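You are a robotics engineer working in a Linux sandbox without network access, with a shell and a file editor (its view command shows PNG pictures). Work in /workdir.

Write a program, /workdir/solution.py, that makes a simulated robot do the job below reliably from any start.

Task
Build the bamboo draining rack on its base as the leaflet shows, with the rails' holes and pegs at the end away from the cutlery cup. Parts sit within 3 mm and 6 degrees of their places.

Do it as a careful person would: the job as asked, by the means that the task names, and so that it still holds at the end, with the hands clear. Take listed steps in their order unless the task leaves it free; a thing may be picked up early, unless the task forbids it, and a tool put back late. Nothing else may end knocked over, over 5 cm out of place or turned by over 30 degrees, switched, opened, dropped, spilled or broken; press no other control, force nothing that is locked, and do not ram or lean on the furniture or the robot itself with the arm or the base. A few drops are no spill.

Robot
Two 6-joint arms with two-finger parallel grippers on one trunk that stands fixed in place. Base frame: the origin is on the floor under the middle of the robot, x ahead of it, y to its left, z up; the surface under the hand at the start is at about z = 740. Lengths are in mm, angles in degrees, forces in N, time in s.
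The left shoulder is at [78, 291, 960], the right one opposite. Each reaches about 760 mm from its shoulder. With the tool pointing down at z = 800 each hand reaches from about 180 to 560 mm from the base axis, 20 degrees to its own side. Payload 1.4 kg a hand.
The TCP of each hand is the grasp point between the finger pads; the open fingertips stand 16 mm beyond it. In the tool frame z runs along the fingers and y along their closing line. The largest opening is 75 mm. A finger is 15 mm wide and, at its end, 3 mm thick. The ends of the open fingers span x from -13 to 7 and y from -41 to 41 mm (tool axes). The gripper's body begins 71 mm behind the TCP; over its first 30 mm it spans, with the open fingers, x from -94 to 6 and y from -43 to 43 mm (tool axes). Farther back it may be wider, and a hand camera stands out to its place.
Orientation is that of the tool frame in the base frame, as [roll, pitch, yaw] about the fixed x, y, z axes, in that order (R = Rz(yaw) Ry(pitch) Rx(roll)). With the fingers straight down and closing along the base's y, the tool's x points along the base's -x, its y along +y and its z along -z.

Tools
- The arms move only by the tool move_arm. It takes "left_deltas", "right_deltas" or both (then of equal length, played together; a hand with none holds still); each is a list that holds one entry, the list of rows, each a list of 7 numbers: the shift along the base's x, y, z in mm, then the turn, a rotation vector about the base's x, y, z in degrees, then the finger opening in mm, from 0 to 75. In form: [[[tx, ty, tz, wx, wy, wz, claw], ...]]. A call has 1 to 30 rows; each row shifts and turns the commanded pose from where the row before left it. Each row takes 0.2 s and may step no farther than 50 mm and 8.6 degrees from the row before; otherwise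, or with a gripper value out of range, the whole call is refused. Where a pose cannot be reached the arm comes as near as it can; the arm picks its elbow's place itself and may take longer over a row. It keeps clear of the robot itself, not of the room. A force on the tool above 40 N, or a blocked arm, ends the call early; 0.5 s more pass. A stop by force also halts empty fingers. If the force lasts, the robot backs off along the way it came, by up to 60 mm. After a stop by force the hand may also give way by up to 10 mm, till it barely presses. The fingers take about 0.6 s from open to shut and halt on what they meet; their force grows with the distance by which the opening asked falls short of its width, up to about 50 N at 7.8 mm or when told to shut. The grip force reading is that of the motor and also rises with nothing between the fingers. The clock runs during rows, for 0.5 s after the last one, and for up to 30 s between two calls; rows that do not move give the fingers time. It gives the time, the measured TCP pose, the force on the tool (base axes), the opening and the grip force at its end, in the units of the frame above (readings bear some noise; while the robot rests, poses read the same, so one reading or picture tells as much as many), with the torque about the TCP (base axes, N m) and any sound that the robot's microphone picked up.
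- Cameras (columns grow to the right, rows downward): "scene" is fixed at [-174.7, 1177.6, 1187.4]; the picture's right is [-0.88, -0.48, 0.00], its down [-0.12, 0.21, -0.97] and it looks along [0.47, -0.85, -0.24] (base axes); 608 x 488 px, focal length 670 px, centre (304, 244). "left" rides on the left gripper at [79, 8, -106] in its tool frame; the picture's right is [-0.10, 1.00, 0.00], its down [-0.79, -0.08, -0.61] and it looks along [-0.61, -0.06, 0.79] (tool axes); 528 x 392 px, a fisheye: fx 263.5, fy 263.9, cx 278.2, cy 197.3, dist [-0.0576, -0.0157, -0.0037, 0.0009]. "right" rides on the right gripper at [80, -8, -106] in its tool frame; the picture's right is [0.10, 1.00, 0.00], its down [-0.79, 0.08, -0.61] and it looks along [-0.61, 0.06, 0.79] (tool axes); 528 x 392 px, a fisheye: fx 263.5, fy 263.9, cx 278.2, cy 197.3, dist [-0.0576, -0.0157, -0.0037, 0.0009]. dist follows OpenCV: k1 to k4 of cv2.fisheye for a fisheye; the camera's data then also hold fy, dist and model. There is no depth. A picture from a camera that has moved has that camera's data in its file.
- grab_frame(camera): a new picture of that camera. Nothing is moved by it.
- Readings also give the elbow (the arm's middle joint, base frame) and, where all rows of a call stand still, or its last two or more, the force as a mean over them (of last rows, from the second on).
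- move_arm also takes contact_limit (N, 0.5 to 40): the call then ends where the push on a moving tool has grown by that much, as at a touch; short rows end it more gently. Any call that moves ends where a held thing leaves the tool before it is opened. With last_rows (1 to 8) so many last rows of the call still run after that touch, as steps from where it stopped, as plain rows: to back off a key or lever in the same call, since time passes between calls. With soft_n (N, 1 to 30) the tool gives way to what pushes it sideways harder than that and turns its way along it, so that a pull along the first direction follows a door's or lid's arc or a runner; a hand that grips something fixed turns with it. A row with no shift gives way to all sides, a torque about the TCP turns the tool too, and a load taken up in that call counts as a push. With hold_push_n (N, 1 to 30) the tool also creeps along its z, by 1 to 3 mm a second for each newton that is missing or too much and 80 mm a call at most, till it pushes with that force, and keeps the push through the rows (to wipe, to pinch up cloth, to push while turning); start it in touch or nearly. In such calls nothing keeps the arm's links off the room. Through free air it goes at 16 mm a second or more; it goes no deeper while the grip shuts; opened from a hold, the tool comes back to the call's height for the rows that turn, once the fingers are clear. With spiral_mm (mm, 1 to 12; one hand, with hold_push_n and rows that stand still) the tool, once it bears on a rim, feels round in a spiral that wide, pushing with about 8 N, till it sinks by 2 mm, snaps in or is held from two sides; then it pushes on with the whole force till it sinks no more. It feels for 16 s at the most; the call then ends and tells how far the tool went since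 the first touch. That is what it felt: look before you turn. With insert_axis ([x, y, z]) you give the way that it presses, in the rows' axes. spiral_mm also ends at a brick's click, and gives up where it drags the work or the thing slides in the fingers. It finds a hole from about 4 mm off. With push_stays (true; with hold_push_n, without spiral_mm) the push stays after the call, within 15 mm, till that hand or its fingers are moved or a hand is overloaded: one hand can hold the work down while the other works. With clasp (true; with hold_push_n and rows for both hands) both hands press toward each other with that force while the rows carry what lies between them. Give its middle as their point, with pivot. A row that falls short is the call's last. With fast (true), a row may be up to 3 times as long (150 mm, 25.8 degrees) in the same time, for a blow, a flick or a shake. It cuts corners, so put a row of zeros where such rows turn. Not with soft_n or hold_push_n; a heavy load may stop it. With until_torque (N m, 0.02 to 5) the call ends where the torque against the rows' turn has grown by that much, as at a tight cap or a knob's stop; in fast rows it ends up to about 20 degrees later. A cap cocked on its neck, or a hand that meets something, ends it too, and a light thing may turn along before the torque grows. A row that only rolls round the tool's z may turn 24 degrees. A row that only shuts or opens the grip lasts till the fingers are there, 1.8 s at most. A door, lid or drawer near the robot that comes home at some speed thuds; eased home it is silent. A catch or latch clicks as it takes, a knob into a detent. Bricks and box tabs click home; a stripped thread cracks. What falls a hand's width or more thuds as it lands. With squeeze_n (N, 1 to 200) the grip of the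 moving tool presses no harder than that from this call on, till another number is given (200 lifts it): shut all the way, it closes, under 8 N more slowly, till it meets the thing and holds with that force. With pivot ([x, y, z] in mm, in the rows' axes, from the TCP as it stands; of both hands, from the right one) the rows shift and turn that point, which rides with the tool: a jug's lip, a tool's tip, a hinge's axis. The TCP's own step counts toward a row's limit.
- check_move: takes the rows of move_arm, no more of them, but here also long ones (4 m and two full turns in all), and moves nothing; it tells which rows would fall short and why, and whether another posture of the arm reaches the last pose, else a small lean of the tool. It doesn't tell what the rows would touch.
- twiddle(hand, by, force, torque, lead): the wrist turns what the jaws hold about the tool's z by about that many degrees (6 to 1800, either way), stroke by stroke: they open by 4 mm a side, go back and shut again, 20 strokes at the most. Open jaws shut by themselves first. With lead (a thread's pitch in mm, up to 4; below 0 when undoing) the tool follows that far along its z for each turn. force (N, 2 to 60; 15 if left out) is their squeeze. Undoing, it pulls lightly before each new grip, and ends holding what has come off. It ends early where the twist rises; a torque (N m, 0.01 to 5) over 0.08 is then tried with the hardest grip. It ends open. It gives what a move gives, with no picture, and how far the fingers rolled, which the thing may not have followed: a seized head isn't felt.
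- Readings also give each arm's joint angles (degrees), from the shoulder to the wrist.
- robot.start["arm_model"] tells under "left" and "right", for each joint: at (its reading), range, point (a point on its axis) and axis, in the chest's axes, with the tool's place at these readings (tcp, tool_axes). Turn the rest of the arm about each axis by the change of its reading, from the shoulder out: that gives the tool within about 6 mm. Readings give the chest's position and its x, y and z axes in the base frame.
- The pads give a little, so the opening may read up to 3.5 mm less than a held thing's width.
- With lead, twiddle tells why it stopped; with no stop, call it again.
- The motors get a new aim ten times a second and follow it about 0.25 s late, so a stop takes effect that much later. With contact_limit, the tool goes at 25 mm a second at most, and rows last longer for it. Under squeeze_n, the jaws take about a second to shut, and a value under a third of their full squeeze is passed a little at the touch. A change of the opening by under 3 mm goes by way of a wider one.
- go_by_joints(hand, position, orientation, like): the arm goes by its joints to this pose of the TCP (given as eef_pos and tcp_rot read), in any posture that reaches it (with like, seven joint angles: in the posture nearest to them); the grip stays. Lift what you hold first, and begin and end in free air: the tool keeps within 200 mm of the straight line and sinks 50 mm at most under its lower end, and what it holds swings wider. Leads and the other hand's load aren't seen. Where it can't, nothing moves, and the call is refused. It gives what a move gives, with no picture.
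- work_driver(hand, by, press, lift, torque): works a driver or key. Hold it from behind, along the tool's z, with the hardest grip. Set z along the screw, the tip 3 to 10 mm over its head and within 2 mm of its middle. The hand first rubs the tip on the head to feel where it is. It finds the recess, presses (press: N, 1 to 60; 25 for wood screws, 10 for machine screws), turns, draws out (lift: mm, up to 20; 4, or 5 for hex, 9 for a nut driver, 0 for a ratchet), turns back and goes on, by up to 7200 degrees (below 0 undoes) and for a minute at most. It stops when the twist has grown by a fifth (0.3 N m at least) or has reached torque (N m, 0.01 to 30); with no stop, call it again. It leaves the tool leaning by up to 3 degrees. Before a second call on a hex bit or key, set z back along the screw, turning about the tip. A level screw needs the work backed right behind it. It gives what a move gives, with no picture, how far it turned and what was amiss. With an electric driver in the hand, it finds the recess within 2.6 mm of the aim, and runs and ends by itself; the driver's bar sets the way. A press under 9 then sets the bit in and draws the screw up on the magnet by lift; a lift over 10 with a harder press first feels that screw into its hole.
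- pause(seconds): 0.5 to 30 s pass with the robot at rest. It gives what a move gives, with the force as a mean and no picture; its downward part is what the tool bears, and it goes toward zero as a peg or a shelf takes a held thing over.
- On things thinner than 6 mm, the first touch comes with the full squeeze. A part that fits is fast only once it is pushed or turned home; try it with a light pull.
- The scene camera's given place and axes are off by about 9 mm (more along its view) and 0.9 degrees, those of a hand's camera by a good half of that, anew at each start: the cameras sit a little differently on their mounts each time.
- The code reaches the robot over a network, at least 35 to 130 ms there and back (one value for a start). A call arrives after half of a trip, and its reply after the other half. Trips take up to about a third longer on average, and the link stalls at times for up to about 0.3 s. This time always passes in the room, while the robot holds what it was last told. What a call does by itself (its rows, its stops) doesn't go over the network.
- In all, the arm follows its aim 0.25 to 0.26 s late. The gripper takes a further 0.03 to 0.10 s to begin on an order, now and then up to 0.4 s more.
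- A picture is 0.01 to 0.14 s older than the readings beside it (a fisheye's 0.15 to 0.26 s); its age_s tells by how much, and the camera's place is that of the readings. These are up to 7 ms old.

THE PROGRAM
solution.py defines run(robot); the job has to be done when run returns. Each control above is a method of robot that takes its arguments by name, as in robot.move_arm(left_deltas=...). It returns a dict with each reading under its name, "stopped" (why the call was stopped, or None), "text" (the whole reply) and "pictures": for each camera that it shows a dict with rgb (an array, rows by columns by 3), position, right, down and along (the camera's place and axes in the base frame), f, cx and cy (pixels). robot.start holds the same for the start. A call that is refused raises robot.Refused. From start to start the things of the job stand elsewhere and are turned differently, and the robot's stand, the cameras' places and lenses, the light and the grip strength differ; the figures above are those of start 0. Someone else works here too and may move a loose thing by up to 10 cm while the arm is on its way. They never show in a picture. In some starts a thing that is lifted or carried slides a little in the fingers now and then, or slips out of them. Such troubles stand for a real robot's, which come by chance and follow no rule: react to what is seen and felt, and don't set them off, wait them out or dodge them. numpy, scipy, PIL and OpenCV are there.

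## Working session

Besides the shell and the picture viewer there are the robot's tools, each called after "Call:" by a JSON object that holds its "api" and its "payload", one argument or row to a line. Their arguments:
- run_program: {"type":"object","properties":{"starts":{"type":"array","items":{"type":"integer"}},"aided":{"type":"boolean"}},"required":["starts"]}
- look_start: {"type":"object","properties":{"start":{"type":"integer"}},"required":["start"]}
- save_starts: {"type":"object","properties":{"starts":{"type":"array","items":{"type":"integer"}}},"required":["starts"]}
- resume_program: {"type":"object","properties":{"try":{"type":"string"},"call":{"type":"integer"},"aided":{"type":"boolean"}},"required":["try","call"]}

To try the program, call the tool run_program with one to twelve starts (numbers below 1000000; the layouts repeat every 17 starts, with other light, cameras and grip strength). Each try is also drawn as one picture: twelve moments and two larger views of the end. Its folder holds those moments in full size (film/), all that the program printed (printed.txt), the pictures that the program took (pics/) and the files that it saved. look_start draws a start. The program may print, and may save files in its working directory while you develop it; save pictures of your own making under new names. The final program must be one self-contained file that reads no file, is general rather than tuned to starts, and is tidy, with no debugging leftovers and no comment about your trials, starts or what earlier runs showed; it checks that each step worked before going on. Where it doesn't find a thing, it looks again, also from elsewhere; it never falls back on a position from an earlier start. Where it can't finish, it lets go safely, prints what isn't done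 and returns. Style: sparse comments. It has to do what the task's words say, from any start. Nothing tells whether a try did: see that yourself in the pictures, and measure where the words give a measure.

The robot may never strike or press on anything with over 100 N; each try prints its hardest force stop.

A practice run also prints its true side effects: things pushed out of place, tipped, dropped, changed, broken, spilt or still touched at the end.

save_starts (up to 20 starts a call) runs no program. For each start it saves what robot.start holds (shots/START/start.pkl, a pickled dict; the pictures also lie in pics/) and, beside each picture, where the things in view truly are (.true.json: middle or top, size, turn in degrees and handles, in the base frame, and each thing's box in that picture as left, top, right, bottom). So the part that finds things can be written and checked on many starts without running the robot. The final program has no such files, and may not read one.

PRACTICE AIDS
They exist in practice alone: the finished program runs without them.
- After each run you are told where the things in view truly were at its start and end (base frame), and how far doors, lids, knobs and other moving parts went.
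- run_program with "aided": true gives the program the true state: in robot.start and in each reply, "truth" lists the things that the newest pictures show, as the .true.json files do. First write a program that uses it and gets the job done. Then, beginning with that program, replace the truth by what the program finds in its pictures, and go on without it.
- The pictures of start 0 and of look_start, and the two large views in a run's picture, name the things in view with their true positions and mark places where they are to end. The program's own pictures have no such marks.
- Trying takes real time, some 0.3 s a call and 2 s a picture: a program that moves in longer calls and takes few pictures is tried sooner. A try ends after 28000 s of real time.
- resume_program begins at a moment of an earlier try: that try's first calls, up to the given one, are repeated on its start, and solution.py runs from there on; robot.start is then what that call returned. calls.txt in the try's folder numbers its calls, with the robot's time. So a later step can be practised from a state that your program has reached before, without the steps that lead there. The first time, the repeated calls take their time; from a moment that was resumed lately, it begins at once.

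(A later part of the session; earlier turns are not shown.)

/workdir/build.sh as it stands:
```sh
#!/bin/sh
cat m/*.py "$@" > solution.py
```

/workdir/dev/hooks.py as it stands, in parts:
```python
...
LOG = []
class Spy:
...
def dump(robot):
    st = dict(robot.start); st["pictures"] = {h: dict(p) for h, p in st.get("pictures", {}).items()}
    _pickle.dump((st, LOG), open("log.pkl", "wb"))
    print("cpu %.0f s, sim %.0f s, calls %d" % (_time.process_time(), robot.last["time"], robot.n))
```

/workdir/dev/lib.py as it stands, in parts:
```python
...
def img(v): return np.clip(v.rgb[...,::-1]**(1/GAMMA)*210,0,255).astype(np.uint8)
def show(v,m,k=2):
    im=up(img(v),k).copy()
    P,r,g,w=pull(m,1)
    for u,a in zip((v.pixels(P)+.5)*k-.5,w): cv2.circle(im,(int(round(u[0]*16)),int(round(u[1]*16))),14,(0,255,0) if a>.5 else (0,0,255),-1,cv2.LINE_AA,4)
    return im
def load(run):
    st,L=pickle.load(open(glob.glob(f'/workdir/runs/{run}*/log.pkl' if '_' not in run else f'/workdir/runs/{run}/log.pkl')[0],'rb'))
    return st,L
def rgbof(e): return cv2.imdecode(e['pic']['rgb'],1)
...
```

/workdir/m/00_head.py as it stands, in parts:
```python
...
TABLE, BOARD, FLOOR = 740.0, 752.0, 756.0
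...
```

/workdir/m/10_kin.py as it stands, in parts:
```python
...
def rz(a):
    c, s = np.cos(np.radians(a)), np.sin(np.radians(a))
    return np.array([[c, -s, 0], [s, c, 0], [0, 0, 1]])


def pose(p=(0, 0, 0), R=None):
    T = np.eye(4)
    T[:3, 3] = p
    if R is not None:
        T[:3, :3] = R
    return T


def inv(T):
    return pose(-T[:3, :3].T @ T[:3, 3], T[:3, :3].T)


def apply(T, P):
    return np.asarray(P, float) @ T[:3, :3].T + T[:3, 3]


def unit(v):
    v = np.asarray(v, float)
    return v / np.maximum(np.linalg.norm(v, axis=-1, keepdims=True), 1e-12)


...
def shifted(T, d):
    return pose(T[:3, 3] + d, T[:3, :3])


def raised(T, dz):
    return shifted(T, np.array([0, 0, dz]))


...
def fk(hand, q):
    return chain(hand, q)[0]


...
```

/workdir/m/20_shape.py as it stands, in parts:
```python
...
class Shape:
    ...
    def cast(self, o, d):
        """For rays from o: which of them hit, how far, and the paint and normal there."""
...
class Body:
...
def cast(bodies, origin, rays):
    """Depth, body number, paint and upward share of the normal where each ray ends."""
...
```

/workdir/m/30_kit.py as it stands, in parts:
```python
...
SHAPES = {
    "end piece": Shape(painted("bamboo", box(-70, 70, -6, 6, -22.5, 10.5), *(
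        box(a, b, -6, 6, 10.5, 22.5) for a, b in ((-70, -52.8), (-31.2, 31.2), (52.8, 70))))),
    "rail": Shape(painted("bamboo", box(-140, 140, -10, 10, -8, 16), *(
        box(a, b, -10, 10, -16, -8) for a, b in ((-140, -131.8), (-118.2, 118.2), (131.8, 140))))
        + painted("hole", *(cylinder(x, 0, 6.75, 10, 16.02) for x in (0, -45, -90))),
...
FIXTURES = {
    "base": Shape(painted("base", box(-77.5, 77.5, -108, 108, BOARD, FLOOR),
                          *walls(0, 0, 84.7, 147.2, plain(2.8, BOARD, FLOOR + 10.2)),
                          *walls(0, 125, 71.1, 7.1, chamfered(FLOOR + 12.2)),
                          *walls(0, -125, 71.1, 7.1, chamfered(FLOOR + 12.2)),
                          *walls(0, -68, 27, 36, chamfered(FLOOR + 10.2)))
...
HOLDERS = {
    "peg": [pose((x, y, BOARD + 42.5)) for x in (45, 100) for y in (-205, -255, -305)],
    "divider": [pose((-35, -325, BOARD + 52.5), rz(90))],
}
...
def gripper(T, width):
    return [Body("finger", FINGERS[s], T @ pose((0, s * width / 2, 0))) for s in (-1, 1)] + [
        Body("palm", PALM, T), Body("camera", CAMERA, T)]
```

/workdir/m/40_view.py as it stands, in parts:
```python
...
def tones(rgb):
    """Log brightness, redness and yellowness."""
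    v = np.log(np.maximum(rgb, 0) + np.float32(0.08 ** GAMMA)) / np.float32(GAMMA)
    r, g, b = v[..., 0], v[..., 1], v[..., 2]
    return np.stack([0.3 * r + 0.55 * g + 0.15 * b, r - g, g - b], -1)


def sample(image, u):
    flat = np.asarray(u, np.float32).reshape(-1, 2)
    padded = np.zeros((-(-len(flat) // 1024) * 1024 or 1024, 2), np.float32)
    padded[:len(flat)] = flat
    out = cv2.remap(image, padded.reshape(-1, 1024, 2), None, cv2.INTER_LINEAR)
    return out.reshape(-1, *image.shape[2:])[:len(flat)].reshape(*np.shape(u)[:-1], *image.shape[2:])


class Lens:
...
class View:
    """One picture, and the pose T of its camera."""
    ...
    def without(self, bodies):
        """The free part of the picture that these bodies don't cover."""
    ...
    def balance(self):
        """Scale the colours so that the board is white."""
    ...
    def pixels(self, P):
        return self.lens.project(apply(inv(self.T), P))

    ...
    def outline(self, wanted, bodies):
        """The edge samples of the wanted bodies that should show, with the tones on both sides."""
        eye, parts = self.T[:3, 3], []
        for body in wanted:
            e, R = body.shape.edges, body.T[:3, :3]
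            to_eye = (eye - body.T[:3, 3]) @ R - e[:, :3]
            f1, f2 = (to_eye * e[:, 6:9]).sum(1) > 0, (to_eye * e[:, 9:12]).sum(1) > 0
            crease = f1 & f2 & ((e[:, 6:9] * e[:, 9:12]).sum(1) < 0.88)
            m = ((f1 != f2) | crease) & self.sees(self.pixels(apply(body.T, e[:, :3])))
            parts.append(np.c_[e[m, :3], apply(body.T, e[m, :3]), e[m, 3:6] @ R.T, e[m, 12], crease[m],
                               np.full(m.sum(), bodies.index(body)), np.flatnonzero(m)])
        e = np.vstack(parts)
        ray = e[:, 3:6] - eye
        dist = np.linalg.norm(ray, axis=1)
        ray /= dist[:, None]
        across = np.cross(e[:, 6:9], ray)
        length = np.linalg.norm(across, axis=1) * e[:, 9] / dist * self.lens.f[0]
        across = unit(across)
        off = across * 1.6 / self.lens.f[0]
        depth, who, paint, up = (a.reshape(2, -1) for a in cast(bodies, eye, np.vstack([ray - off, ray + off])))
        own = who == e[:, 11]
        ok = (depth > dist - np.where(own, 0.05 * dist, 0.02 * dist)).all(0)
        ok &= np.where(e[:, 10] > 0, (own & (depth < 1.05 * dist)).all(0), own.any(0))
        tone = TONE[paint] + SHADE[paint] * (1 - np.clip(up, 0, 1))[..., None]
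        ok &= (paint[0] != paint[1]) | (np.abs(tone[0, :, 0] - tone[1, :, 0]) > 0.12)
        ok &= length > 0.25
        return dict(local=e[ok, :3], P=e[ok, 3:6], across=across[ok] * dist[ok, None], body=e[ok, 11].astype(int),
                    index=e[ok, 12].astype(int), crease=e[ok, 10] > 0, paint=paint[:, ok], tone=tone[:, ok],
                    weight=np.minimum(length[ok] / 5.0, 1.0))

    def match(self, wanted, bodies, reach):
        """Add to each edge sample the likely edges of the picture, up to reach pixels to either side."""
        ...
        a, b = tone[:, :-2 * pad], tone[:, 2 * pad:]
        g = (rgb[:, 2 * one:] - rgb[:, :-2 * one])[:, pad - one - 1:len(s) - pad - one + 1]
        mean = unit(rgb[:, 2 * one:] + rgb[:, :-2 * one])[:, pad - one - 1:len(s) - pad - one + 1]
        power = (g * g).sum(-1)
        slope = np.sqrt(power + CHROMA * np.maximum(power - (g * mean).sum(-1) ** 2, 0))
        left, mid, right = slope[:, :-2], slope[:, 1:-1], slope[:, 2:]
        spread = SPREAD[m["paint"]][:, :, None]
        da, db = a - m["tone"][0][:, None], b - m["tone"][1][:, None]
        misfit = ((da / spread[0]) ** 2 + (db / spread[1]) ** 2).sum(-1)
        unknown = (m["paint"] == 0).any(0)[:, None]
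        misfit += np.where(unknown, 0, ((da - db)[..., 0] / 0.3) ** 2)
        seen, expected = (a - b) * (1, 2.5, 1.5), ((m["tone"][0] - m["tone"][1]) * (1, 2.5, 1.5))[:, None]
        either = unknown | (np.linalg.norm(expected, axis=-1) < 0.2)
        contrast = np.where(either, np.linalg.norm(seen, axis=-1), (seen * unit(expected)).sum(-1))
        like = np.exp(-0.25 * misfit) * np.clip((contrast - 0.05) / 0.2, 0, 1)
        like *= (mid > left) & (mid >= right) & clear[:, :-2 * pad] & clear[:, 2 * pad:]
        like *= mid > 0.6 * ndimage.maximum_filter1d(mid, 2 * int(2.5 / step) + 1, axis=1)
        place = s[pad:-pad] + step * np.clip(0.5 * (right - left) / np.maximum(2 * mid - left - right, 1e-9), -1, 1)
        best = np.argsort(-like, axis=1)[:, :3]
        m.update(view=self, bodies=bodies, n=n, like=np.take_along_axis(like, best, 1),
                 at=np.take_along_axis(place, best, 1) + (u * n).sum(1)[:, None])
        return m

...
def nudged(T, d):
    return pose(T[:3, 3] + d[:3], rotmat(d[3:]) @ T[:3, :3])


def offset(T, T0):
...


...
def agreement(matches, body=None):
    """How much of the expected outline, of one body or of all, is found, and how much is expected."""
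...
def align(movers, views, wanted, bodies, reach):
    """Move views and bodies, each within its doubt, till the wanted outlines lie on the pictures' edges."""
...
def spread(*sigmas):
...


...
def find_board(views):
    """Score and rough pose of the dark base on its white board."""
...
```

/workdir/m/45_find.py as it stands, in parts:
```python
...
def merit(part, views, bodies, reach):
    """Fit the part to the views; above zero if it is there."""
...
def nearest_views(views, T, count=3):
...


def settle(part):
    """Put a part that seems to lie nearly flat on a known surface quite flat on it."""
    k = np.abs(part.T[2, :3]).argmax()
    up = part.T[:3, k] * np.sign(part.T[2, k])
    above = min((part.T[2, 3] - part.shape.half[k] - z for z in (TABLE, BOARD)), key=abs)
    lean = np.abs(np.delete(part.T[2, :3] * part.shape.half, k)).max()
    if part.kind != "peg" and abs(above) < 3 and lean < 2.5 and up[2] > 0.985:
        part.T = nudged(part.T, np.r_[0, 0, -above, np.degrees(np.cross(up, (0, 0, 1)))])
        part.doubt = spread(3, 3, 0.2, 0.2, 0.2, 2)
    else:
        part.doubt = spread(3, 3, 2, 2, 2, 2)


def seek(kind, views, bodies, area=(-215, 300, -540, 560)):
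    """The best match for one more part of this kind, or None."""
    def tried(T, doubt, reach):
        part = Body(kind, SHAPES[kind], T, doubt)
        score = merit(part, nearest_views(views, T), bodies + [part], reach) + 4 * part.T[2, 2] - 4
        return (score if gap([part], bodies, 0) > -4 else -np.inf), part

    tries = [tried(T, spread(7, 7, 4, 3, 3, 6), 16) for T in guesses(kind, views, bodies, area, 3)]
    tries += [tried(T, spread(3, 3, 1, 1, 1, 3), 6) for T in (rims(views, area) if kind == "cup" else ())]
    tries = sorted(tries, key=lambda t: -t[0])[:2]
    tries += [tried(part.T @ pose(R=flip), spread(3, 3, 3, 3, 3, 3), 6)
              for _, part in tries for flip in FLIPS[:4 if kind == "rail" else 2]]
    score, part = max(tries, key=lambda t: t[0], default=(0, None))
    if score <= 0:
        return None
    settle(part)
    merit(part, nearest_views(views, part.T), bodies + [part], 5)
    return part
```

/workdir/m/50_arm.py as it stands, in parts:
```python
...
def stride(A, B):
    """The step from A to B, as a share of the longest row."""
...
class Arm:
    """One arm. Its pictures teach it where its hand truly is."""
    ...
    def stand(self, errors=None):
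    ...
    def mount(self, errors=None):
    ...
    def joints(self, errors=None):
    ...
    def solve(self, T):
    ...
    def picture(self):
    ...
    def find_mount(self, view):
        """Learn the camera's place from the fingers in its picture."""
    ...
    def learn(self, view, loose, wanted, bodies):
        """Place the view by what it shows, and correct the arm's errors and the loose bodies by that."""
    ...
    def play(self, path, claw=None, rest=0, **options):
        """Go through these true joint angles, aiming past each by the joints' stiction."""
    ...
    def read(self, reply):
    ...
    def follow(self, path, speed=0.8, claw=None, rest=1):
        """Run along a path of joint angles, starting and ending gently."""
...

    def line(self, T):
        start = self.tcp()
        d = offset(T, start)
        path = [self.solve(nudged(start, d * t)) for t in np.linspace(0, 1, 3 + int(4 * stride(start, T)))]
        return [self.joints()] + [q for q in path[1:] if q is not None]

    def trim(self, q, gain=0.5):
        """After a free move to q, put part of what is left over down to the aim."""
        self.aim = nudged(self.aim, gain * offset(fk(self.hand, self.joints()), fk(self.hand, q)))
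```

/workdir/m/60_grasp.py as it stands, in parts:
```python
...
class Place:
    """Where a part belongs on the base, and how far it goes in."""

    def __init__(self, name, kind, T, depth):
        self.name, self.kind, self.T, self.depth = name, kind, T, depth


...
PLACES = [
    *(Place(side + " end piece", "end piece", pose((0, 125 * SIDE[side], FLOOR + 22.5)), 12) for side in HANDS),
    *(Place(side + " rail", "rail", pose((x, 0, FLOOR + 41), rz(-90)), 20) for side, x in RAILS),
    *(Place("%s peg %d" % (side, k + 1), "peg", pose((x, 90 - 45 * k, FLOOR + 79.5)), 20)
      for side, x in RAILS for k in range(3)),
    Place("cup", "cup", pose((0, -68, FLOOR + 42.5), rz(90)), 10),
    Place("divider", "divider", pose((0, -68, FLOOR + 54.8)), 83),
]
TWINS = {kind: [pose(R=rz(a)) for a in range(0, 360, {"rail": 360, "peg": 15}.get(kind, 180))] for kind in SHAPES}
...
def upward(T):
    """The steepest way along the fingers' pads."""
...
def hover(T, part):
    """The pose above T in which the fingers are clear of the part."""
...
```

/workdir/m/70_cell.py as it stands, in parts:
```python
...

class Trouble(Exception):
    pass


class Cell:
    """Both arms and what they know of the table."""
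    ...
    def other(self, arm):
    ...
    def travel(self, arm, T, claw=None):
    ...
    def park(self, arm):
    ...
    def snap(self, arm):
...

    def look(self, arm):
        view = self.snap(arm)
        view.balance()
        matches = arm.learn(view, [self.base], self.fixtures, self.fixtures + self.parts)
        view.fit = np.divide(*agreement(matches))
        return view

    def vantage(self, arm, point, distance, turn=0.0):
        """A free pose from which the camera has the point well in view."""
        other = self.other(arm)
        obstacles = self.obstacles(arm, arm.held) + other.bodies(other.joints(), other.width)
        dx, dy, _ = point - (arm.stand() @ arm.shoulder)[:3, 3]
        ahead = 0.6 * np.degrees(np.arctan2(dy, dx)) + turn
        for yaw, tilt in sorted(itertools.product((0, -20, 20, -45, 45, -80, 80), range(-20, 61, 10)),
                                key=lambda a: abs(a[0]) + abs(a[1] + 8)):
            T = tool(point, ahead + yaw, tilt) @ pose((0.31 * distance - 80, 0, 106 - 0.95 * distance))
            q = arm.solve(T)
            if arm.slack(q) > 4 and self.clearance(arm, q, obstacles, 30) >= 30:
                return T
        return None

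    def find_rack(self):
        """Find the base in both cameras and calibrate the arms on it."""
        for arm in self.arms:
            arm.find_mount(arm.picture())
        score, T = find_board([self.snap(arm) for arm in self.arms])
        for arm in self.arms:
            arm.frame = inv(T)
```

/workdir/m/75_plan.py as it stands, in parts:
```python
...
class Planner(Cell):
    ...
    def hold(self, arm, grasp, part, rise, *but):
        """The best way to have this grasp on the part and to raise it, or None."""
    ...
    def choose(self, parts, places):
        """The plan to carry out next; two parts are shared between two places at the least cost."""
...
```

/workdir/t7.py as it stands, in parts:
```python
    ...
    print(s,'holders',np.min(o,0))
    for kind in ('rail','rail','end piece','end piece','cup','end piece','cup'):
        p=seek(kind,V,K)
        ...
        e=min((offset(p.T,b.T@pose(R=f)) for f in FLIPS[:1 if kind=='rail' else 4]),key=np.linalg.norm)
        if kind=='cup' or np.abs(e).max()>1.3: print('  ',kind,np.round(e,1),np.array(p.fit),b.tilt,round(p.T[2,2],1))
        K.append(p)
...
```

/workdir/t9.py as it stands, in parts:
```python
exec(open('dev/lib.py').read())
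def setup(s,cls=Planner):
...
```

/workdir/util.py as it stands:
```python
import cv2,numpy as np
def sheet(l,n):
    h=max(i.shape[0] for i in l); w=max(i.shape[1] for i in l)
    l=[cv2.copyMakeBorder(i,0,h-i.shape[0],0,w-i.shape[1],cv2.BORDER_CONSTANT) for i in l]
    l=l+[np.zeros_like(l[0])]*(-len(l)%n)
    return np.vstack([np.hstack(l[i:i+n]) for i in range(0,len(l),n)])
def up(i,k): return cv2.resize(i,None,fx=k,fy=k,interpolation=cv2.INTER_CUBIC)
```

```bash
cd /workdir && python - <<'E'
s=open('m/70_cell.py').read()
a=s.index('    def look(self'); b=s.index('    def vantage')
s=s[:a]+'''    def look(self, arm):
        """Take a picture, and correct the arm, the base with all on it, and the held part by it."""
        for each in self.arms:
            if each.held:
                each.held.T = each.tcp() @ each.grip
        view, before = self.snap(arm), self.base.T
        view.balance()
        self.base.doubt = self.base.doubt + spread(0.15, 0.15, 0, 0, 0, 0.04)
        view.fit = np.divide(*agreement(arm.learn(view, [self.base], self.fixtures, self.fixtures + self.parts)))
        for part in self.parts:
            if part.place:
                part.T = self.base.T @ inv(before) @ part.T
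        if arm.held:
            self.find_grip(arm, view)
        return view

    def find_grip(self, arm, view):
        """Measure how the part sits in the fingers, allowing for a slip."""
        part, tcp, fits = arm.held, view.T @ inv(arm.mount()), []
        J = block_diag(tcp[:3, :3], tcp[:3, :3])
        J[:3, 3:] = tcp[:3, :3] @ np.radians(np.cross(np.eye(3), arm.grip[:3, 3])).T
        for size, reach in ((0.6, 5), (5, 24)):
            part.T, part.doubt = tcp @ arm.grip, J @ spread(size, 0.3, size, 0.5, size, 0.5) @ J.T
            found, expected = agreement(align([part], [view], [part], self.fixtures + self.parts, reach))
            fits.append((found / expected - 0.01 * size, part.T))
        view.grip_fit, part.T = max(fits, key=lambda fit: fit[0])
        arm.grip = inv(tcp) @ part.T

    def confirm(self, part, views, size):
        """Fit the part again, up to some times size from where it was. Is it there?"""
        before = part.T
        settle(part, size)
        if merit(part, views, self.fixtures + self.parts, 3 + 3 * size) > 0:
            return True
        part.T = before
        return False

'''+s[b:]
a=s.index('    def find_rack')
s=s[:a]+'''    def find_rack(self):
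        """Find the base in both cameras and calibrate the arms on it."""
        for arm in self.arms:
            arm.find_mount(arm.picture())
        score, T = find_board([self.snap(arm) for arm in self.arms])
        for arm in self.arms:
            arm.frame = inv(T)

    def use(self, arm):
        self.busy = arm
        self.park(self.other(arm))

    def survey(self):
        views = []
        for arm in self.arms:
            self.use(arm)
            for k, point in enumerate(LOOKOUTS[arm.hand]):
                T = self.vantage(arm, np.array([*point, FLOOR]), 310)
                if T is not None:
                    self.travel(arm, T, 0)
                    if k == 0:
                        view = self.snap(arm)
                        view.T = inv(arm.frame) @ view.T
                        arm.frame = inv(find_board([view])[1])
                    views.append(self.look(arm))
        self.take_stock(views)

    def take_stock(self, views):
        """Seek in these views all parts whose place isn't known."""
        for kind in ("peg", "divider", "rail", "end piece", "cup"):
            missing = sum(place.kind == kind for place in PLACES) - sum(part.kind == kind for part in self.parts)
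            for T in HOLDERS.get(kind, ()):
                part = Body(kind, SHAPES[kind], T, spread(1, 1, 0.3, 1, 1, 1))
                if missing and merit(part, nearest_views(views, T), self.fixtures + self.parts + [part], 6) > 0:
                    self.parts.append(part)
                    missing -= 1
            while missing and (part := seek(kind, views, self.fixtures + self.parts)):
                self.parts.append(part)
                missing -= 1

    def seat(self, place):
        """The pose for this place, as the base and the parts under it stand."""
        under = [part.T @ inv(part.place.T) @ place.T for part in self.supports(place)]
        if len(under) < 2:
            return under[0] if under else self.base.T @ place.T
        ends = [apply(part.T, (place.T[0, 3], 0, 18.5)) for part in self.supports(place)]
        dx, dy, _ = (ends[0] - ends[1]) * np.sign((ends[0] - ends[1]) @ under[0][:3, 0])
        return pose(np.mean(ends, 0), rz(np.degrees(np.arctan2(dy, dx))))

    def supports(self, place):
        return [part for part in self.parts if part.place and place.on in (part.kind, part.place.name)]
'''
s=s.replace('''class Trouble(Exception):''','''LOOKOUTS = {"left": ((-40, 40), (-40, 230), (-20, 400)),
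            "right": ((-40, -60), (-80, -240), (-70, -430), (100, -440), (140, -300))}


class Trouble(Exception):''')
open('m/70_cell.py','w').write(s)

s=open('m/45_find.py').read()
a=s.index('def settle'); b=s.index('def seek')
s=s[:a]+'''def settle(part, size):
    """Put a part that seems to lie nearly flat on a known surface quite flat on it, and set its doubt."""
    k = np.abs(part.T[2, :3]).argmax()
    up = part.T[:3, k] * np.sign(part.T[2, k])
    levels = [part.place.T[2, 3]] if part.place else [z + part.shape.half[k] for z in (TABLE, BOARD)]
    above = min((part.T[2, 3] - z for z in levels), key=abs)
    lean = np.abs(np.delete(part.T[2, :3] * part.shape.half, k)).max()
    if abs(above) > 3 or lean > 2.5 or up[2] < 0.985:
        part.doubt = spread(size, size, 0.4 * size, *[0.5 * size] * 3)
    elif part.kind in HOLDERS and k == 2:
        part.doubt = spread(0.5 * size, 0.5 * size, 0.3, size, size, 0.5 * size)
    elif part.kind == "peg":
        part.doubt = spread(size, size, 0.3, 0.5, 0.5, size)
    else:
        part.T = nudged(part.T, np.r_[0, 0, -above, np.degrees(np.cross(up, (0, 0, 1)))])
        part.doubt = spread(size, size, 0.2, 0.2, 0.2, 0.6 * size)


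'''+s[b:]
s=s.replace("    settle(part)\n","    settle(part, 3)\n")
open('m/45_find.py','w').write(s)

s=open('m/60_grasp.py').read()
s=s.replace('''"""Where a part belongs on the base, and how far it goes in."""''','''"""Where a part belongs in the base's frame, how far it goes in, and into what."""''')
s=s.replace("T, depth):\n        self.name, self.kind, self.T, self.depth = name, kind, T, depth","T, depth, on=\"base\"):\n        self.name, self.kind, self.T, self.depth, self.on = name, kind, T, depth, on")
s=s.replace("rz(-90)), 20)","rz(-90)), 20, \"end piece\")").replace("79.5)), 20)","79.5)), 20, side + \" rail\")").replace("54.8)), 83)","54.8)), 83, \"cup\")")
open('m/60_grasp.py','w').write(s)

s=open('m/50_arm.py').read()
s+='''
    def reach(self, T, close=np.inf, speed=0.4):
        """Go straight to T through free air, in up to three goes."""
        for _ in range(3):
            if not self.follow(self.line(T), speed):
                return False
            self.trim(self.line(T)[-1])
            if self.miss(T) < close:
                break
        return True

    def miss(self, T):
        return np.linalg.norm(offset(T, self.tcp()))
'''
open('m/50_arm.py','w').write(s)
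E
cat > m/80_work.py <<'E'


# ---------------------------------------------------------------- picking and fitting

class Builder(Planner):
    def pick(self, hold):
        arm, part, grasp = hold.arm, hold.part, hold.grasp
        part.T = hold.T
        self.use(arm)
        self.travel(arm, hover(part.T @ grasp.T, part), grasp.opening)
        if not self.confirm(part, [self.look(arm)], 3):
            raise Trouble("the %s isn't where it was" % part.kind)
        above = shifted(hover(part.T @ grasp.T, part), -8 * upward(part.T @ grasp.T))
        arm.follow(arm.line(above, part.T @ grasp.T), 0.25)
        if not self.confirm(part, [self.look(arm)], 1):
            raise Trouble("the %s isn't between the fingers" % part.kind)
        if arm.miss(part.T @ grasp.T) > 1.5:
            arm.reach(part.T @ grasp.T, 1.5)
        self.seize(hold)
        arm.follow(arm.line(raised(arm.tcp(), 35)), 0.25)
        self.look(arm)

    def seize(self, hold):
        arm, part, grasp = hold.arm, hold.part, hold.grasp
        slip = offset(inv(arm.tcp()) @ part.T @ grasp.T, np.eye(4)) * (1, 0, 1, 0, 1, 0)
        arm.play([], 0, 2)
        arm.held, arm.grip = part, nudged(np.eye(4), slip) @ inv(grasp.T)

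    def hand_over(self, giver, taker):
        part, arm = giver.part, taker.arm
        self.travel(giver.arm, giver.T @ inv(giver.arm.grip))
        self.look(giver.arm)
        twin = inv(giver.T) @ taker.T
        part.T, giver.arm.grip = part.T @ twin, giver.arm.grip @ twin
        self.travel(arm, part.T @ taker.grasp.T @ BACK, taker.grasp.opening)
        for size in (3, 2):
            if not self.confirm(part, [self.look(arm)], size):
                raise Trouble("the %s wasn't seen in the other hand" % part.kind)
            arm.reach(part.T @ taker.grasp.T, 2, 0.25)
        self.seize(taker)
        giver.arm.play([], giver.grasp.opening, 2)
        giver.arm.held = None
        giver.arm.follow(giver.arm.line(giver.arm.tcp() @ BACK), 0.3)
        self.use(arm)
        self.look(arm)

    def insert(self, hold, place):
        arm, part = hold.arm, hold.arm.held
        twin = min(TWINS[part.kind], key=lambda T: np.linalg.norm(offset(self.seat(place) @ T, hold.T)))
        arm.grip = arm.grip @ inv(twin)

        def at(height, d=(0, 0)):
            return shifted(self.seat(place), np.array([*d, height])) @ inv(arm.grip)

        def state():
            return offset(arm.tcp() @ arm.grip, self.seat(place))

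        def sight():
            view = self.look(arm)
            for under in self.supports(place):
                self.confirm(under, [view], 0.6)

        self.travel(arm, at(place.depth + 15))
        for attempt in range(12):
            sight()
            arm.reach(at(place.depth + 4), 1.2)
            sight()
            s0 = state()
            arm.follow(arm.line(at(place.depth + 2), at(place.depth - 6)), 0.05)
            s1 = state()
            if s1[2] < place.depth - 3:
                arm.follow(arm.line(at(-5)), 0.1 if place.depth < 30 else 0.25)
            print(" ", attempt, s0[:3], s1[:3], state())
            self.base.doubt = self.base.doubt + spread(1, 1, 0, 0, 0, 0.3)
            if state()[2] < 2:
                break
            sight()
            print("    seen", state())
            arm.follow(arm.line(raised(arm.tcp(), place.depth + 7 - state()[2])), 0.2)
        sight()
        print("    seen", state())
        arm.follow(arm.line(raised(arm.tcp(), 0.2)))
        arm.play([], hold.grasp.opening, 2)
        arm.held, part.place = None, place
        arm.follow(arm.line(hover(arm.tcp(), part)), 0.3)
        view = self.look(arm)
        part.T, part.doubt = self.seat(place), spread(1, 1, 4, 2, 2, 1)
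        print("  end", merit(part, [view], self.fixtures + self.parts, 12).round(), np.array(part.fit), offset(part.T, self.seat(place)))
        self.confirm(part, [view], 1)

    def build(self):
        self.find_rack()
        self.survey()
        self.work()

    def work(self):
        while places := [place for place in PLACES if not any(part.place is place for part in self.parts)]:
            self.step(places)

    def step(self, places):
        kind = places[0].kind
        parts = [part for part in self.parts if part.kind == kind and not part.place]
        _, place, holds = self.choose(parts, [p for p in places[:1 if kind == "peg" else 2] if p.kind == kind])
        print(place.name, [h.arm.hand[0] for h in holds], holds[0].grasp.width)
        self.pick(holds[0])
        for giver, taker in zip(holds[1::2], holds[2::2]):
            self.hand_over(giver, taker)
        self.insert(holds[-1], place)
E
python - <<'E'
s=open('/workdir/m/50_arm.py').read()
a=s.index('    def line(self'); b=s.index('    def trim')
s=s[:a]+'''    def line(self, *poses):
        """Joint angles along straight lines from here through these poses."""
        poses = [self.tcp(), *poses]
        path = [self.solve(nudged(A, offset(B, A) * t)) for A, B in zip(poses, poses[1:])
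                for t in np.linspace(0, 1, 3 + int(4 * stride(A, B)))[1:]]
        return [self.joints()] + [q for q in path if q is not None]

'''+s[b:]
open('/workdir/m/50_arm.py','w').write(s)
E
cat >> dev/hooks.py <<'E'
_look = Cell.look
def _spylook(self, arm):
    v = _look(self, arm)
    LOG[-1][2].update(T=v.T, hand=arm.hand, white=arm.white, fit=v.fit, gfit=getattr(v, "grip_fit", None), tcp=arm.tcp(), width=arm.width,
                      bodies=[(b.kind, b.T, b is arm.held) for b in self.fixtures + self.parts])
    if v.fit < .3: print("weak view", len(LOG), round(v.fit, 2))
    return v
Cell.look = _spylook
_play = Arm.play
def _spyplay(self, path, *a, **k):
    t0 = self.tcp()
    r = _play(self, path, *a, **k)
    if len(path): LOG[-1][2].update(hand=self.hand, t0=t0, want=self.stand() @ fk(self.hand, path[-1]), got=self.tcp())
    return r
Arm.play = _spyplay
def save(cell, robot):
    arms = [{k: v for k, v in a.__dict__.items() if k not in ("robot", "held", "lens")} for a in cell.arms]
    parts = [(p.kind, p.T, p.doubt, p.place and p.place.name) for p in cell.parts]
    _pickle.dump((arms, parts, cell.base.T, cell.base.doubt), open("state%d.pkl" % robot.n, "wb"))
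def restore(cell, path):
    arms, parts, cell.base.T, cell.base.doubt = _pickle.load(open(path, "rb"))
    for a, d in zip(cell.arms, arms): a.__dict__.update(d)
    for kind, T, doubt, name in parts:
        cell.parts.append(Body(kind, SHAPES[kind], T, doubt)); cell.parts[-1].place = next((p for p in PLACES if p.name == name), None)
_step = Builder.step
def _spystep(self, *a):
    robot = self.arms[0].robot; save(self, robot); print("@%d %.0fs" % (robot.n, robot.last["time"]), end=" ")
    return _step(self, *a)
Builder.step = _spystep
E
cat > dev/full.py <<'E'
def run(robot):
    robot = Spy(robot)
    try:
        Builder(robot).build()
    finally:
        dump(robot)
E
./build.sh dev/hooks.py dev/full.py && python -c "import solution"
```

```text
(no output)
```

Call:
{"api": "run_program", "payload": {
  "starts": [1],
  "aided": true
}}

```text
start 1: the program crashed; ended at 42 s after 28 calls; force stops 0; side effects: none; picture: runs/009_start1/film.png
truly, at the start (base frame, mm): bamboo end piece middle [284.0, 39.0, 774.0], turned 65.0 degrees; drilled bamboo rail middle [404.0, 225.0, 768.0], turned 0.0 degrees; brown peg middle [469.0, -190.0, 794.0], turned 90.0 degrees; brown peg middle [524.0, -190.0, 794.0], turned 90.0 degrees; brown peg middle [469.0, -240.0, 794.0], turned 90.0 degrees; bamboo end piece middle [517.0, -385.0, 770.0], turned -35.0 degrees; drilled bamboo rail middle [435.0, 360.0, 768.0], turned -3.0 degrees; brown peg middle [524.0, -240.0, 794.0], turned 90.0 degrees; brown peg middle [469.0, -290.0, 794.0], turned 90.0 degrees; brown peg middle [524.0, -290.0, 794.0], turned 90.0 degrees; cutlery cup middle [314.0, -310.0, 794.0], turned -90.0 degrees; cup divider middle [389.0, -310.0, 804.0], turned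 -90.0 degrees; rack base middle [424.0, 15.0, 760.0], turned -90.0 degrees; white parts board middle [404.0, 15.0, 755.0], turned -90.0 degrees; rack leaflet middle [692.0, 100.0, 873.0], turned -94.0 degrees
truly, at the end (base frame, mm): bamboo end piece middle [284.0, 39.0, 774.0], turned 65.0 degrees; drilled bamboo rail middle [404.0, 225.0, 768.0], turned 0.0 degrees; brown peg middle [469.0, -190.0, 794.0], turned 90.0 degrees; brown peg middle [524.0, -190.0, 794.0], turned 90.0 degrees; brown peg middle [469.0, -240.0, 794.0], turned 90.0 degrees; bamboo end piece middle [517.0, -385.0, 770.0], turned -35.0 degrees; drilled bamboo rail middle [435.0, 360.0, 768.0], turned -3.0 degrees; brown peg middle [524.0, -240.0, 794.0], turned 90.0 degrees; brown peg middle [469.0, -290.0, 794.0], turned 90.0 degrees; brown peg middle [524.0, -290.0, 794.0], turned 90.0 degrees; cutlery cup middle [314.0, -310.0, 794.0], turned -90.0 degrees; cup divider middle [389.0, -310.0, 804.0], turned -90.0 degrees; white parts board middle [404.0, 15.0, 755.0], turned -90.0 degrees; rack base middle [424.0, 15.0, 760.0], turned -90.0 degrees; red napkin middle [612.0, 530.0, 755.0], its own corners [[661.0, 568.0, 741.0], [715.0, 516.0, 741.0], [564.0, 431.0, 746.0], [530.0, 632.0, 741.0]], 35% lying open
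@24 24s right end piece ['r', 'r'] 12
cpu 16 s, sim 42 s, calls 28
Traceback (most recent call last):
  File "solution.py", line 1472, in run
    Builder(robot).build()
    ~~~~~~~~~~~~~~~~~~~~^^
  File "solution.py", line 1398, in build
    self.work()
    ~~~~~~~~~^^
  File "solution.py", line 1402, in work
    self.step(places)
    ~~~~~~~~~^^^^^^^^
  File "solution.py", line 1467, in _spystep
    return _step(self, *a)
  File "solution.py", line 1409, in step
    self.pick(holds[0])
    ~~~~~~~~~^^^^^^^^^^
  File "solution.py", line 1320, in pick
    raise Trouble("the %s isn't between the fingers" % part.kind)
<run_path>.Trouble: the end piece isn't between the fingers
```

```bash
cd /workdir && cat >> dev/lib.py <<'E'
def frame(st,e):
    """View and bodies of a logged look."""
    lens=Lens({**e['pic'],'rgb':rgbof(e)}); v=View(rgbof(e),lens,e['T'],e['white'])
    v.free=v.without(gripper(e['tcp'],e['width'])[:3]); v.balance()
    B=[Body(k,{**SHAPES,**FIXTURES}[k],T) for k,T,h in e['bodies']]
    return v,B
E
cat > vw.py <<'E'
# vw.py RUN [-k zoom] [-c crop] [-n] [-r raw] calls...   (call numbers of looks; negative = from the end)
exec(open('dev/lib.py').read())
import argparse
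ap=argparse.ArgumentParser(); ap.add_argument('run'); ap.add_argument('calls',nargs='*',type=int); ap.add_argument('-k',type=float,default=1); ap.add_argument('-c',type=int,default=0); ap.add_argument('-n',type=int,default=2); ap.add_argument('-r',action='store_true'); ap.add_argument('-y',type=int,default=215)
a=ap.parse_args(); st,L=load(a.run); looks=[i+1 for i,(n,k,e) in enumerate(L) if 'T' in e]
if not a.calls: print(' '.join('%d%s:%.2f%s'%(i,L[i-1][2]['hand'][0],L[i-1][2]['fit'],'/%.2f'%L[i-1][2]['gfit'] if L[i-1][2]['gfit'] else '') for i in looks)); sys.exit()
ims=[]
for c in a.calls:
    c=looks[c] if c<0 else min(i for i in looks if i>=c); e=L[c-1][2]; v,B=frame(st,e)
    im=up(img(v),a.k) if a.r else show(v,v.match(B,B,3),a.k)
    if a.c: im=im[max(0,int((a.y-a.c)*a.k)):int((a.y+a.c)*a.k),int((278-a.c)*a.k):int((278+a.c)*a.k)].copy()
    cv2.putText(im,str(c),(4,16),0,.6,(0,255,255),2); ims.append(im)
cv2.imwrite('v/a.png',sheet(ims,min(a.n,len(ims))))
E
python vw.py 009 -2 -1
```

```text
(no output)
```

View /workdir/v/a.png

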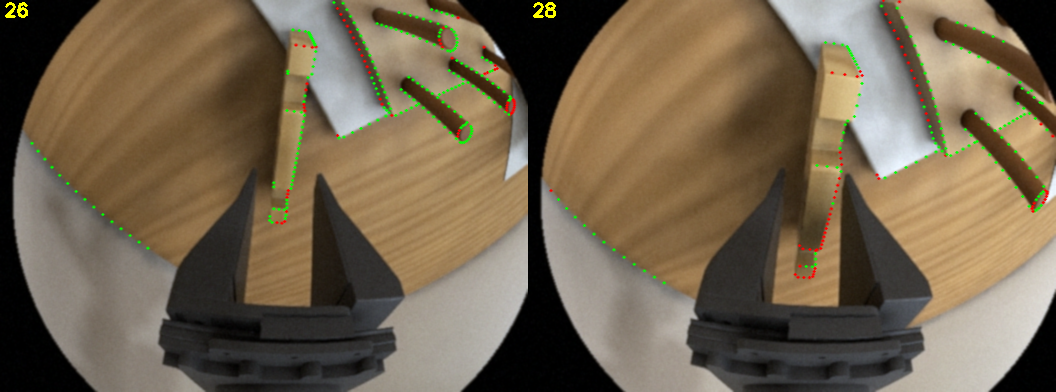

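```bash
cd /workdir && python - <<'E'
s=open('m/40_view.py').read()
s=s.replace('''                               np.full(m.sum(), bodies.index(body)), np.flatnonzero(m)])''','''                               np.full(m.sum(), bodies.index(body)), (e[m, 6:9] + e[m, 9:12]) @ R.T])''')
s=s.replace('''        depth, who, paint, up = (a.reshape(2, -1) for a in cast(bodies, eye, np.vstack([ray - off, ray + off])))
        own = who == e[:, 11]
        ok = (depth > dist - np.where(own, 0.05 * dist, 0.02 * dist)).all(0)
        ok &= np.where(e[:, 10] > 0, (own & (depth < 1.05 * dist)).all(0), own.any(0))
''','''        hits = cast(bodies, eye, np.vstack([ray - off, ray + off, unit(e[:, 3:6] + 0.05 * e[:, 12:15] - eye)]))
        depth, who, paint, up = (a.reshape(3, -1)[:2] for a in hits)
        own = who == e[:, 11]
        ok = (hits[0].reshape(3, -1)[2] > dist - 1) & (own | (depth > 0.98 * dist)).all(0)
        ok &= np.where(e[:, 10] > 0, (own & (depth < 1.12 * dist)).all(0), own.any(0))
''')
s=s.replace('''                    index=e[ok, 12].astype(int), crease=e[ok, 10] > 0, paint=paint[:, ok], tone=tone[:, ok],
                    weight=''','''                    paint=paint[:, ok], tone=tone[:, ok], weight=''')
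open('m/40_view.py','w').write(s)
E
python vw.py 009 -2 -1 -k 2.2 -c 125 -y 150
```

```text
(no output)
```

View /workdir/v/a.png

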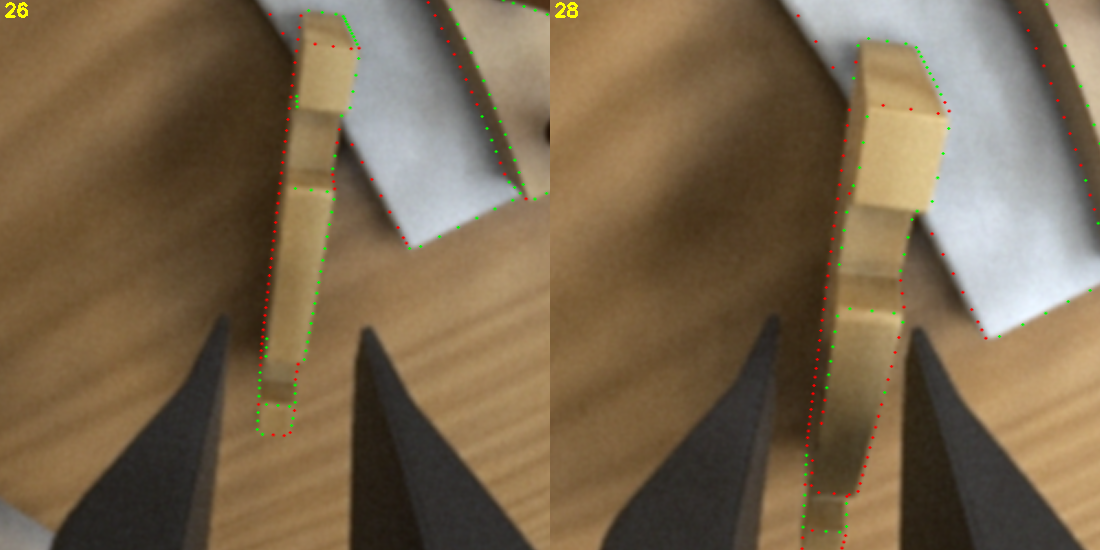

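```bash
cd /workdir && python - <<'E'
s=open('m/40_view.py').read()
s=s.replace("(own & (depth < 1.12 * dist)).all(0)","own.all(0)")
s=s.replace('''        misfit = ((da / spread[0]) ** 2 + (db / spread[1]) ** 2).sum(-1)
        unknown = (m["paint"] == 0).any(0)[:, None]
        misfit += np.where(unknown, 0, ((da - db)[..., 0] / 0.3) ** 2)
''','''        unknown = (m["paint"] == 0).any(0)[:, None]
        misfit = np.where(unknown, 0, ((da - db)[..., 0] / 0.4) ** 2)
        for d, wide in zip((da, db), spread):
            shadow = np.minimum(d[..., :1], 0)
            misfit += (((d - shadow * SHADOW) / wide) ** 2).sum(-1)
''')
s=s.replace('''        contrast = np.where(either, np.linalg.norm(seen, axis=-1), (seen * unit(expected)).sum(-1))
''','''        contrast = np.maximum(np.linalg.norm(seen, axis=-1) * np.where(either, 1, 0.25), (seen * unit(expected)).sum(-1))
''')
open('m/40_view.py','w').write(s)
s=open('m/00_head.py').read()
s=s.replace("FIELD =","SHADOW = np.float32((0.5, -0.03, -0.06))\nFIELD =")
open('m/00_head.py','w').write(s)
E
python vw.py 009 -2 -1 -k 2.2 -c 125 -y 150; cat > t12.py <<'E'
exec(open('dev/lib.py').read())
st,L=load('009')
for c in (26,28):
    v,B=frame(st,L[c-1][2]); p=min((b for b in B if b.kind=='end piece'),key=lambda b:b.T[1,3]); T=p.T; settle(p,1); merit(p,[v],B,6); print(p.fit,offset(p.T,T))
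    u=v.pixels(apply(p.T,(0,0,22.5))); print(tones(sample(v.rgb,u+np.outer(np.arange(-24,24,4),(1,0)))).T)
E
python t12.py
```

```text
(np.float64(0.6614272243769826), np.float64(112.20221433099765), np.float32(0.9943409)) [ 0.34  0.66 -0.19  1.08 -0.9   0.15]
[[-1.49 -1.6  -1.63 -1.3  -0.66 -0.63 -0.58 -0.47 -0.43 -0.63 -0.63 -0.64]
 [ 0.29  0.32  0.3   0.27  0.2   0.21  0.21  0.17  0.17  0.23  0.23  0.23]
 [ 0.43  0.45  0.42  0.49  0.44  0.46  0.45  0.39  0.36  0.35  0.33  0.36]]
(np.float64(0.5403739325027326), np.float64(122.6777362835776), np.float32(0.9590008)) [ 0.32 -0.19 -0.27  0.18 -0.06 -0.04]
[[-1.49 -1.56 -1.38 -1.15 -1.07 -1.04 -1.03 -1.01 -0.95 -0.73 -0.56 -0.56]
 [ 0.26  0.29  0.25  0.21  0.21  0.17  0.18  0.18  0.16  0.2   0.23  0.24]
 [ 0.42  0.37  0.42  0.41  0.48  0.45  0.43  0.42  0.42  0.42  0.38  0.4 ]]
```

View /workdir/v/a.png

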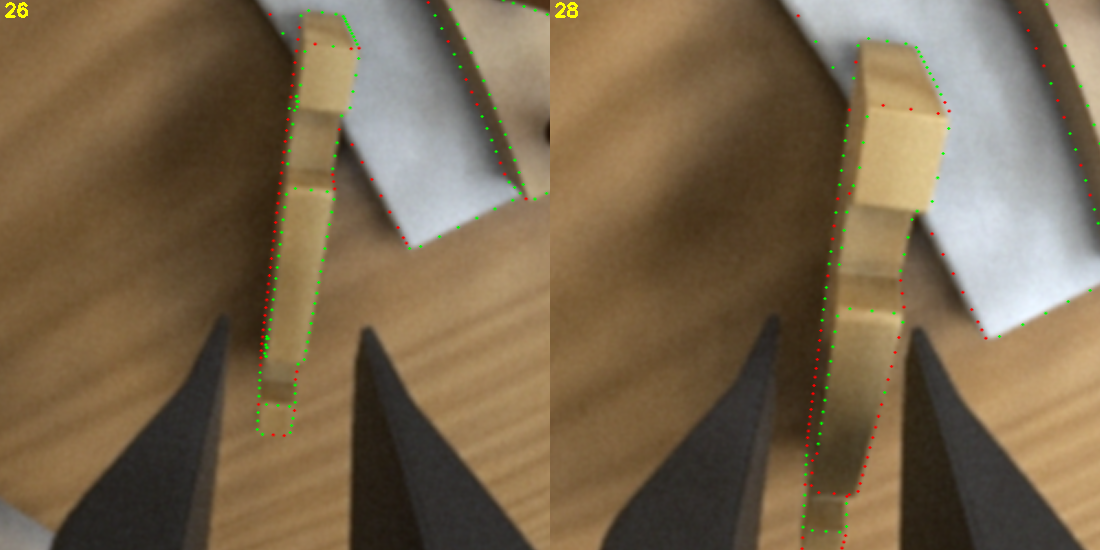

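```bash
cd /workdir && sed -i "s/'cup','end piece','cup')/'cup','end piece')/; s/if kind=='cup' or np.abs(e).max()>1.3/if np.abs(e).max()>1.5/" t7.py && (python t7.py 18 22 23 24 & python t7.py 25 26 27 28 >/tmp/b; wait; cat /tmp/b) | cut -c1-110 | paste -sd' ' | fold -w 4000; python - <<'E'
s=open('m/80_work.py').read()
s=s.replace('''        if not self.confirm(part, [self.look(arm)], 1):
            raise Trouble("the %s isn't between the fingers" % part.kind)
''','''        self.confirm(part, [self.look(arm)], 1)
''')
open('m/80_work.py','w').write(s)
E
./build.sh dev/hooks.py dev/full.py
```

```text
18 holders [ 0.67 54.43  0.58]    end piece [-0.2 -0.6 -0.   8.8  0.1 -0.8] [  0.68 216.74   0.75] 10 1.0    none end piece t 15 22 holders [ 0.61 50.77  0.6 ]    none end piece t 16 23 holders [ 0.71 52.95  0.61]    none end piece t 16 24 holders [ 0.61 52.29  0.6 ]    none end piece t 16 25 holders [ 0.65 61.01  0.6 ]    end piece [ 0.7 -1.2 -0.4 -0.5  7.1  0.2] [  0.7  188.12   0.8 ] 7 1.0    none end piece t 16 26 holders [ 0.61 58.88  0.57]    none end piece t 18 27 holders [ 0.59 53.29  0.56]    rail [ 0.6  1.   1.4 -4.8 -0.1 -0.5] [  0.79 372.62   0.98] 5 1.0    none end piece t 21 28 holders [ 0.6  52.33  0.49]    rail [-0.2 -0.   1.  -5.1  0.2  0.2] [  0.71 339.81   0.92] 5 1.0    end piece [-4.2  1.   0.8 -0.2 11.9  0.2] [  0.69 146.08   0.9 ] 0 1.0    none end piece t 15
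```

Call:
{"api": "run_program", "payload": {
  "starts": [1],
  "aided": true
}}

```text
start 1: the program ran to its end; ended at 987 s after 790 calls; force stops 0; side effects: none; picture: runs/010_start1/film.png
truly, at the start (base frame, mm): bamboo end piece middle [284.0, 39.0, 774.0], turned 65.0 degrees; drilled bamboo rail middle [404.0, 225.0, 768.0], turned 0.0 degrees; brown peg middle [469.0, -190.0, 794.0], turned 90.0 degrees; brown peg middle [524.0, -190.0, 794.0], turned 90.0 degrees; brown peg middle [469.0, -240.0, 794.0], turned 90.0 degrees; bamboo end piece middle [517.0, -385.0, 770.0], turned -35.0 degrees; drilled bamboo rail middle [435.0, 360.0, 768.0], turned -3.0 degrees; brown peg middle [524.0, -240.0, 794.0], turned 90.0 degrees; brown peg middle [469.0, -290.0, 794.0], turned 90.0 degrees; brown peg middle [524.0, -290.0, 794.0], turned 90.0 degrees; cutlery cup middle [314.0, -310.0, 794.0], turned -90.0 degrees; cup divider middle [389.0, -310.0, 804.0], turned -90.0 degrees; rack base middle [424.0, 15.0, 760.0], turned -90.0 degrees; white parts board middle [404.0, 15.0, 755.0], turned -90.0 degrees; rack leaflet middle [692.0, 100.0, 873.0], turned -94.0 degrees
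truly, at the end (base frame, mm): bamboo end piece middle [425.0, 143.0, 778.0], turned -180.0 degrees; drilled bamboo rail middle [383.0, 17.0, 797.0], turned -90.0 degrees; brown peg middle [467.0, 108.0, 837.0], turned 121.0 degrees; brown peg middle [420.0, -16.0, 791.0], turned -157.0 degrees; brown peg middle [382.0, 108.0, 837.0], turned 122.0 degrees; bamboo end piece middle [425.0, -108.0, 778.0], turned 0.0 degrees; drilled bamboo rail middle [467.0, 18.0, 797.0], turned -90.0 degrees; brown peg middle [383.0, 17.0, 837.0], turned 91.0 degrees; brown peg middle [467.0, 63.0, 837.0], turned 151.0 degrees; brown peg middle [382.0, 62.0, 837.0], turned 169.0 degrees; cutlery cup middle [425.0, -56.0, 804.0], turned 90.0 degrees; cup divider middle [425.0, -60.0, 819.0], turned 0.0 degrees; rack base middle [425.0, 18.0, 760.0], turned -90.0 degrees; white parts board middle [404.0, 15.0, 755.0], turned -90.0 degrees; rack leaflet middle [692.0, 100.0, 873.0], turned -94.0 degrees; red napkin middle [612.0, 530.0, 755.0], its own corners [[661.0, 568.0, 741.0], [715.0, 516.0, 741.0], [564.0, 431.0, 746.0], [530.0, 632.0, 741.0]], 35% lying open
0.14]
  7 [-1.25 -3.21 13.62] [-2.13 -4.23  7.27] [-2.13 -4.23  7.27 -0.88  0.28 -0.02]
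    seen [-2.34 -4.86  7.36 -0.81  0.32  0.06]
  8 [-2.88 -4.62  9.06] [-1.73 -4.09  7.01] [-1.73 -4.09  7.01 -0.89  0.55 -0.07]
    seen [-2.02 -4.7   7.07 -0.87  0.61 -0.09]
  9 [ 2.15 20.51 18.9 ] [ 1.67 15.   18.43] [ 1.67 15.   18.43  3.21 -1.27  0.58]
    seen [ 0.88 15.07 18.4   3.24 -1.15  0.67]
  10 [ 1.53 -9.88 10.17] [ 1.17 -6.52  9.95] [ 1.17 -6.52  9.95 -1.05 -0.61 -0.29]
    seen [ 0.62 -9.47  9.95 -0.92 -0.43 -0.54]
  11 [-0.27 -4.85 10.06] [-1.67 -5.12  7.76] [-1.67 -5.12  7.76 -0.93  0.21 -0.19]
    seen [-1.73 -5.1   7.64 -0.93  0.27 -0.11]
    seen [-1.65 -4.89 12.4  -1.13  0.22 -0.02]
  end 50.0 [  0.7  177.03   0.97] [-0.85 -2.24  2.88 -8.59 -0.11 -0.59]
@681 836s divider ['r', 'r'] 3
  0 [-0.93 -0.38 83.79] [-1.97 -1.18 72.14] [-2.16 -4.77  5.6  -1.15  0.06 -0.08]
    seen [-2.17 -6.36  4.93 -0.98  0.18 -0.34]
  1 [ 0.81 -0.86 87.13] [ 2.81 -0.23 86.21] [ 2.81 -0.23 86.21  0.68 -1.39 -0.1 ]
    seen [ 1.04 -0.45 85.93  0.83 -2.06  0.  ]
  2 [-0.05  0.42 86.88] [-0.24 -0.34 77.94] [-1.02 -5.19  4.94 -0.78 -0.32 -0.34]
    seen [-1.58 -6.25  4.56 -0.59 -0.19 -0.49]
  3 [ 0.18  0.35 87.35] [ 0.35 -2.05 75.44] [-0.68 -4.7   4.68 -1.01 -0.06 -0.07]
    seen [-0.95 -6.15  4.41 -0.69 -0.03 -0.32]
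  4 [-0.53 -0.49 87.03] [-0.44 -0.59 76.64] [-0.2  -4.51  4.39 -0.48 -0.27 -0.06]
    seen [-0.77 -5.96  4.18 -0.2  -0.15 -0.35]
  5 [ 2.17  0.79 88.01] [-0.17 -1.17 74.1 ] [-0.31 -4.01  4.77 -0.64 -0.32 -0.03]
    seen [-0.82 -5.95  4.38 -0.24 -0.31 -0.3 ]
  6 [ 0.03  1.06 87.08] [-0.43  0.22 74.5 ] [-0.17 -4.32  4.27 -0.63 -0.3  -0.13]
    seen [-0.32 -6.07  4.15 -0.26 -0.2  -0.38]
  7 [ 0.15 -0.28 87.71] [ 0.45 -0.38 75.88] [-0.17 -3.75  4.25 -0.55 -0.48 -0.2 ]
    seen [-0.15 -6.02  4.22 -0.21 -0.47 -0.37]
  8 [ 1.17 -0.51 86.76] [ 0.74 -0.27 75.18] [ 0.22 -3.24  4.52 -0.82 -0.28 -0.05]
    seen [ 0.24 -5.97  4.46 -0.3  -0.16 -0.31]
  9 [ 0.02  1.17 87.74] [ 0.6   0.   74.52] [ 0.52 -3.    4.46 -0.59 -0.43  0.03]
    seen [-0.22 -5.83  4.22 -0.15 -0.5  -0.24]
  10 [ 0.13  1.   86.43] [-1.33  0.73 74.4 ] [-0.2  -3.35  3.97 -0.4  -0.24 -0.16]
    seen [ 0.16 -5.84  4.07  0.08 -0.11 -0.4 ]
  11 [-0.35 -1.77 83.11] [-0.22  0.2  78.23] [ 0.71 -4.19  4.15 -0.38 -0.5  -0.1 ]
    seen [-0.17 -6.09  3.96 -0.02 -0.47 -0.2 ]
    seen [ 1.18 -3.36 92.46  0.05 -1.02 -0.07]
  end -4.0 [ 0.36 27.82  0.75] [ 0.21 -0.48  2.48  5.49  0.71  0.6 ]
cpu 64 s, sim 987 s, calls 790
```

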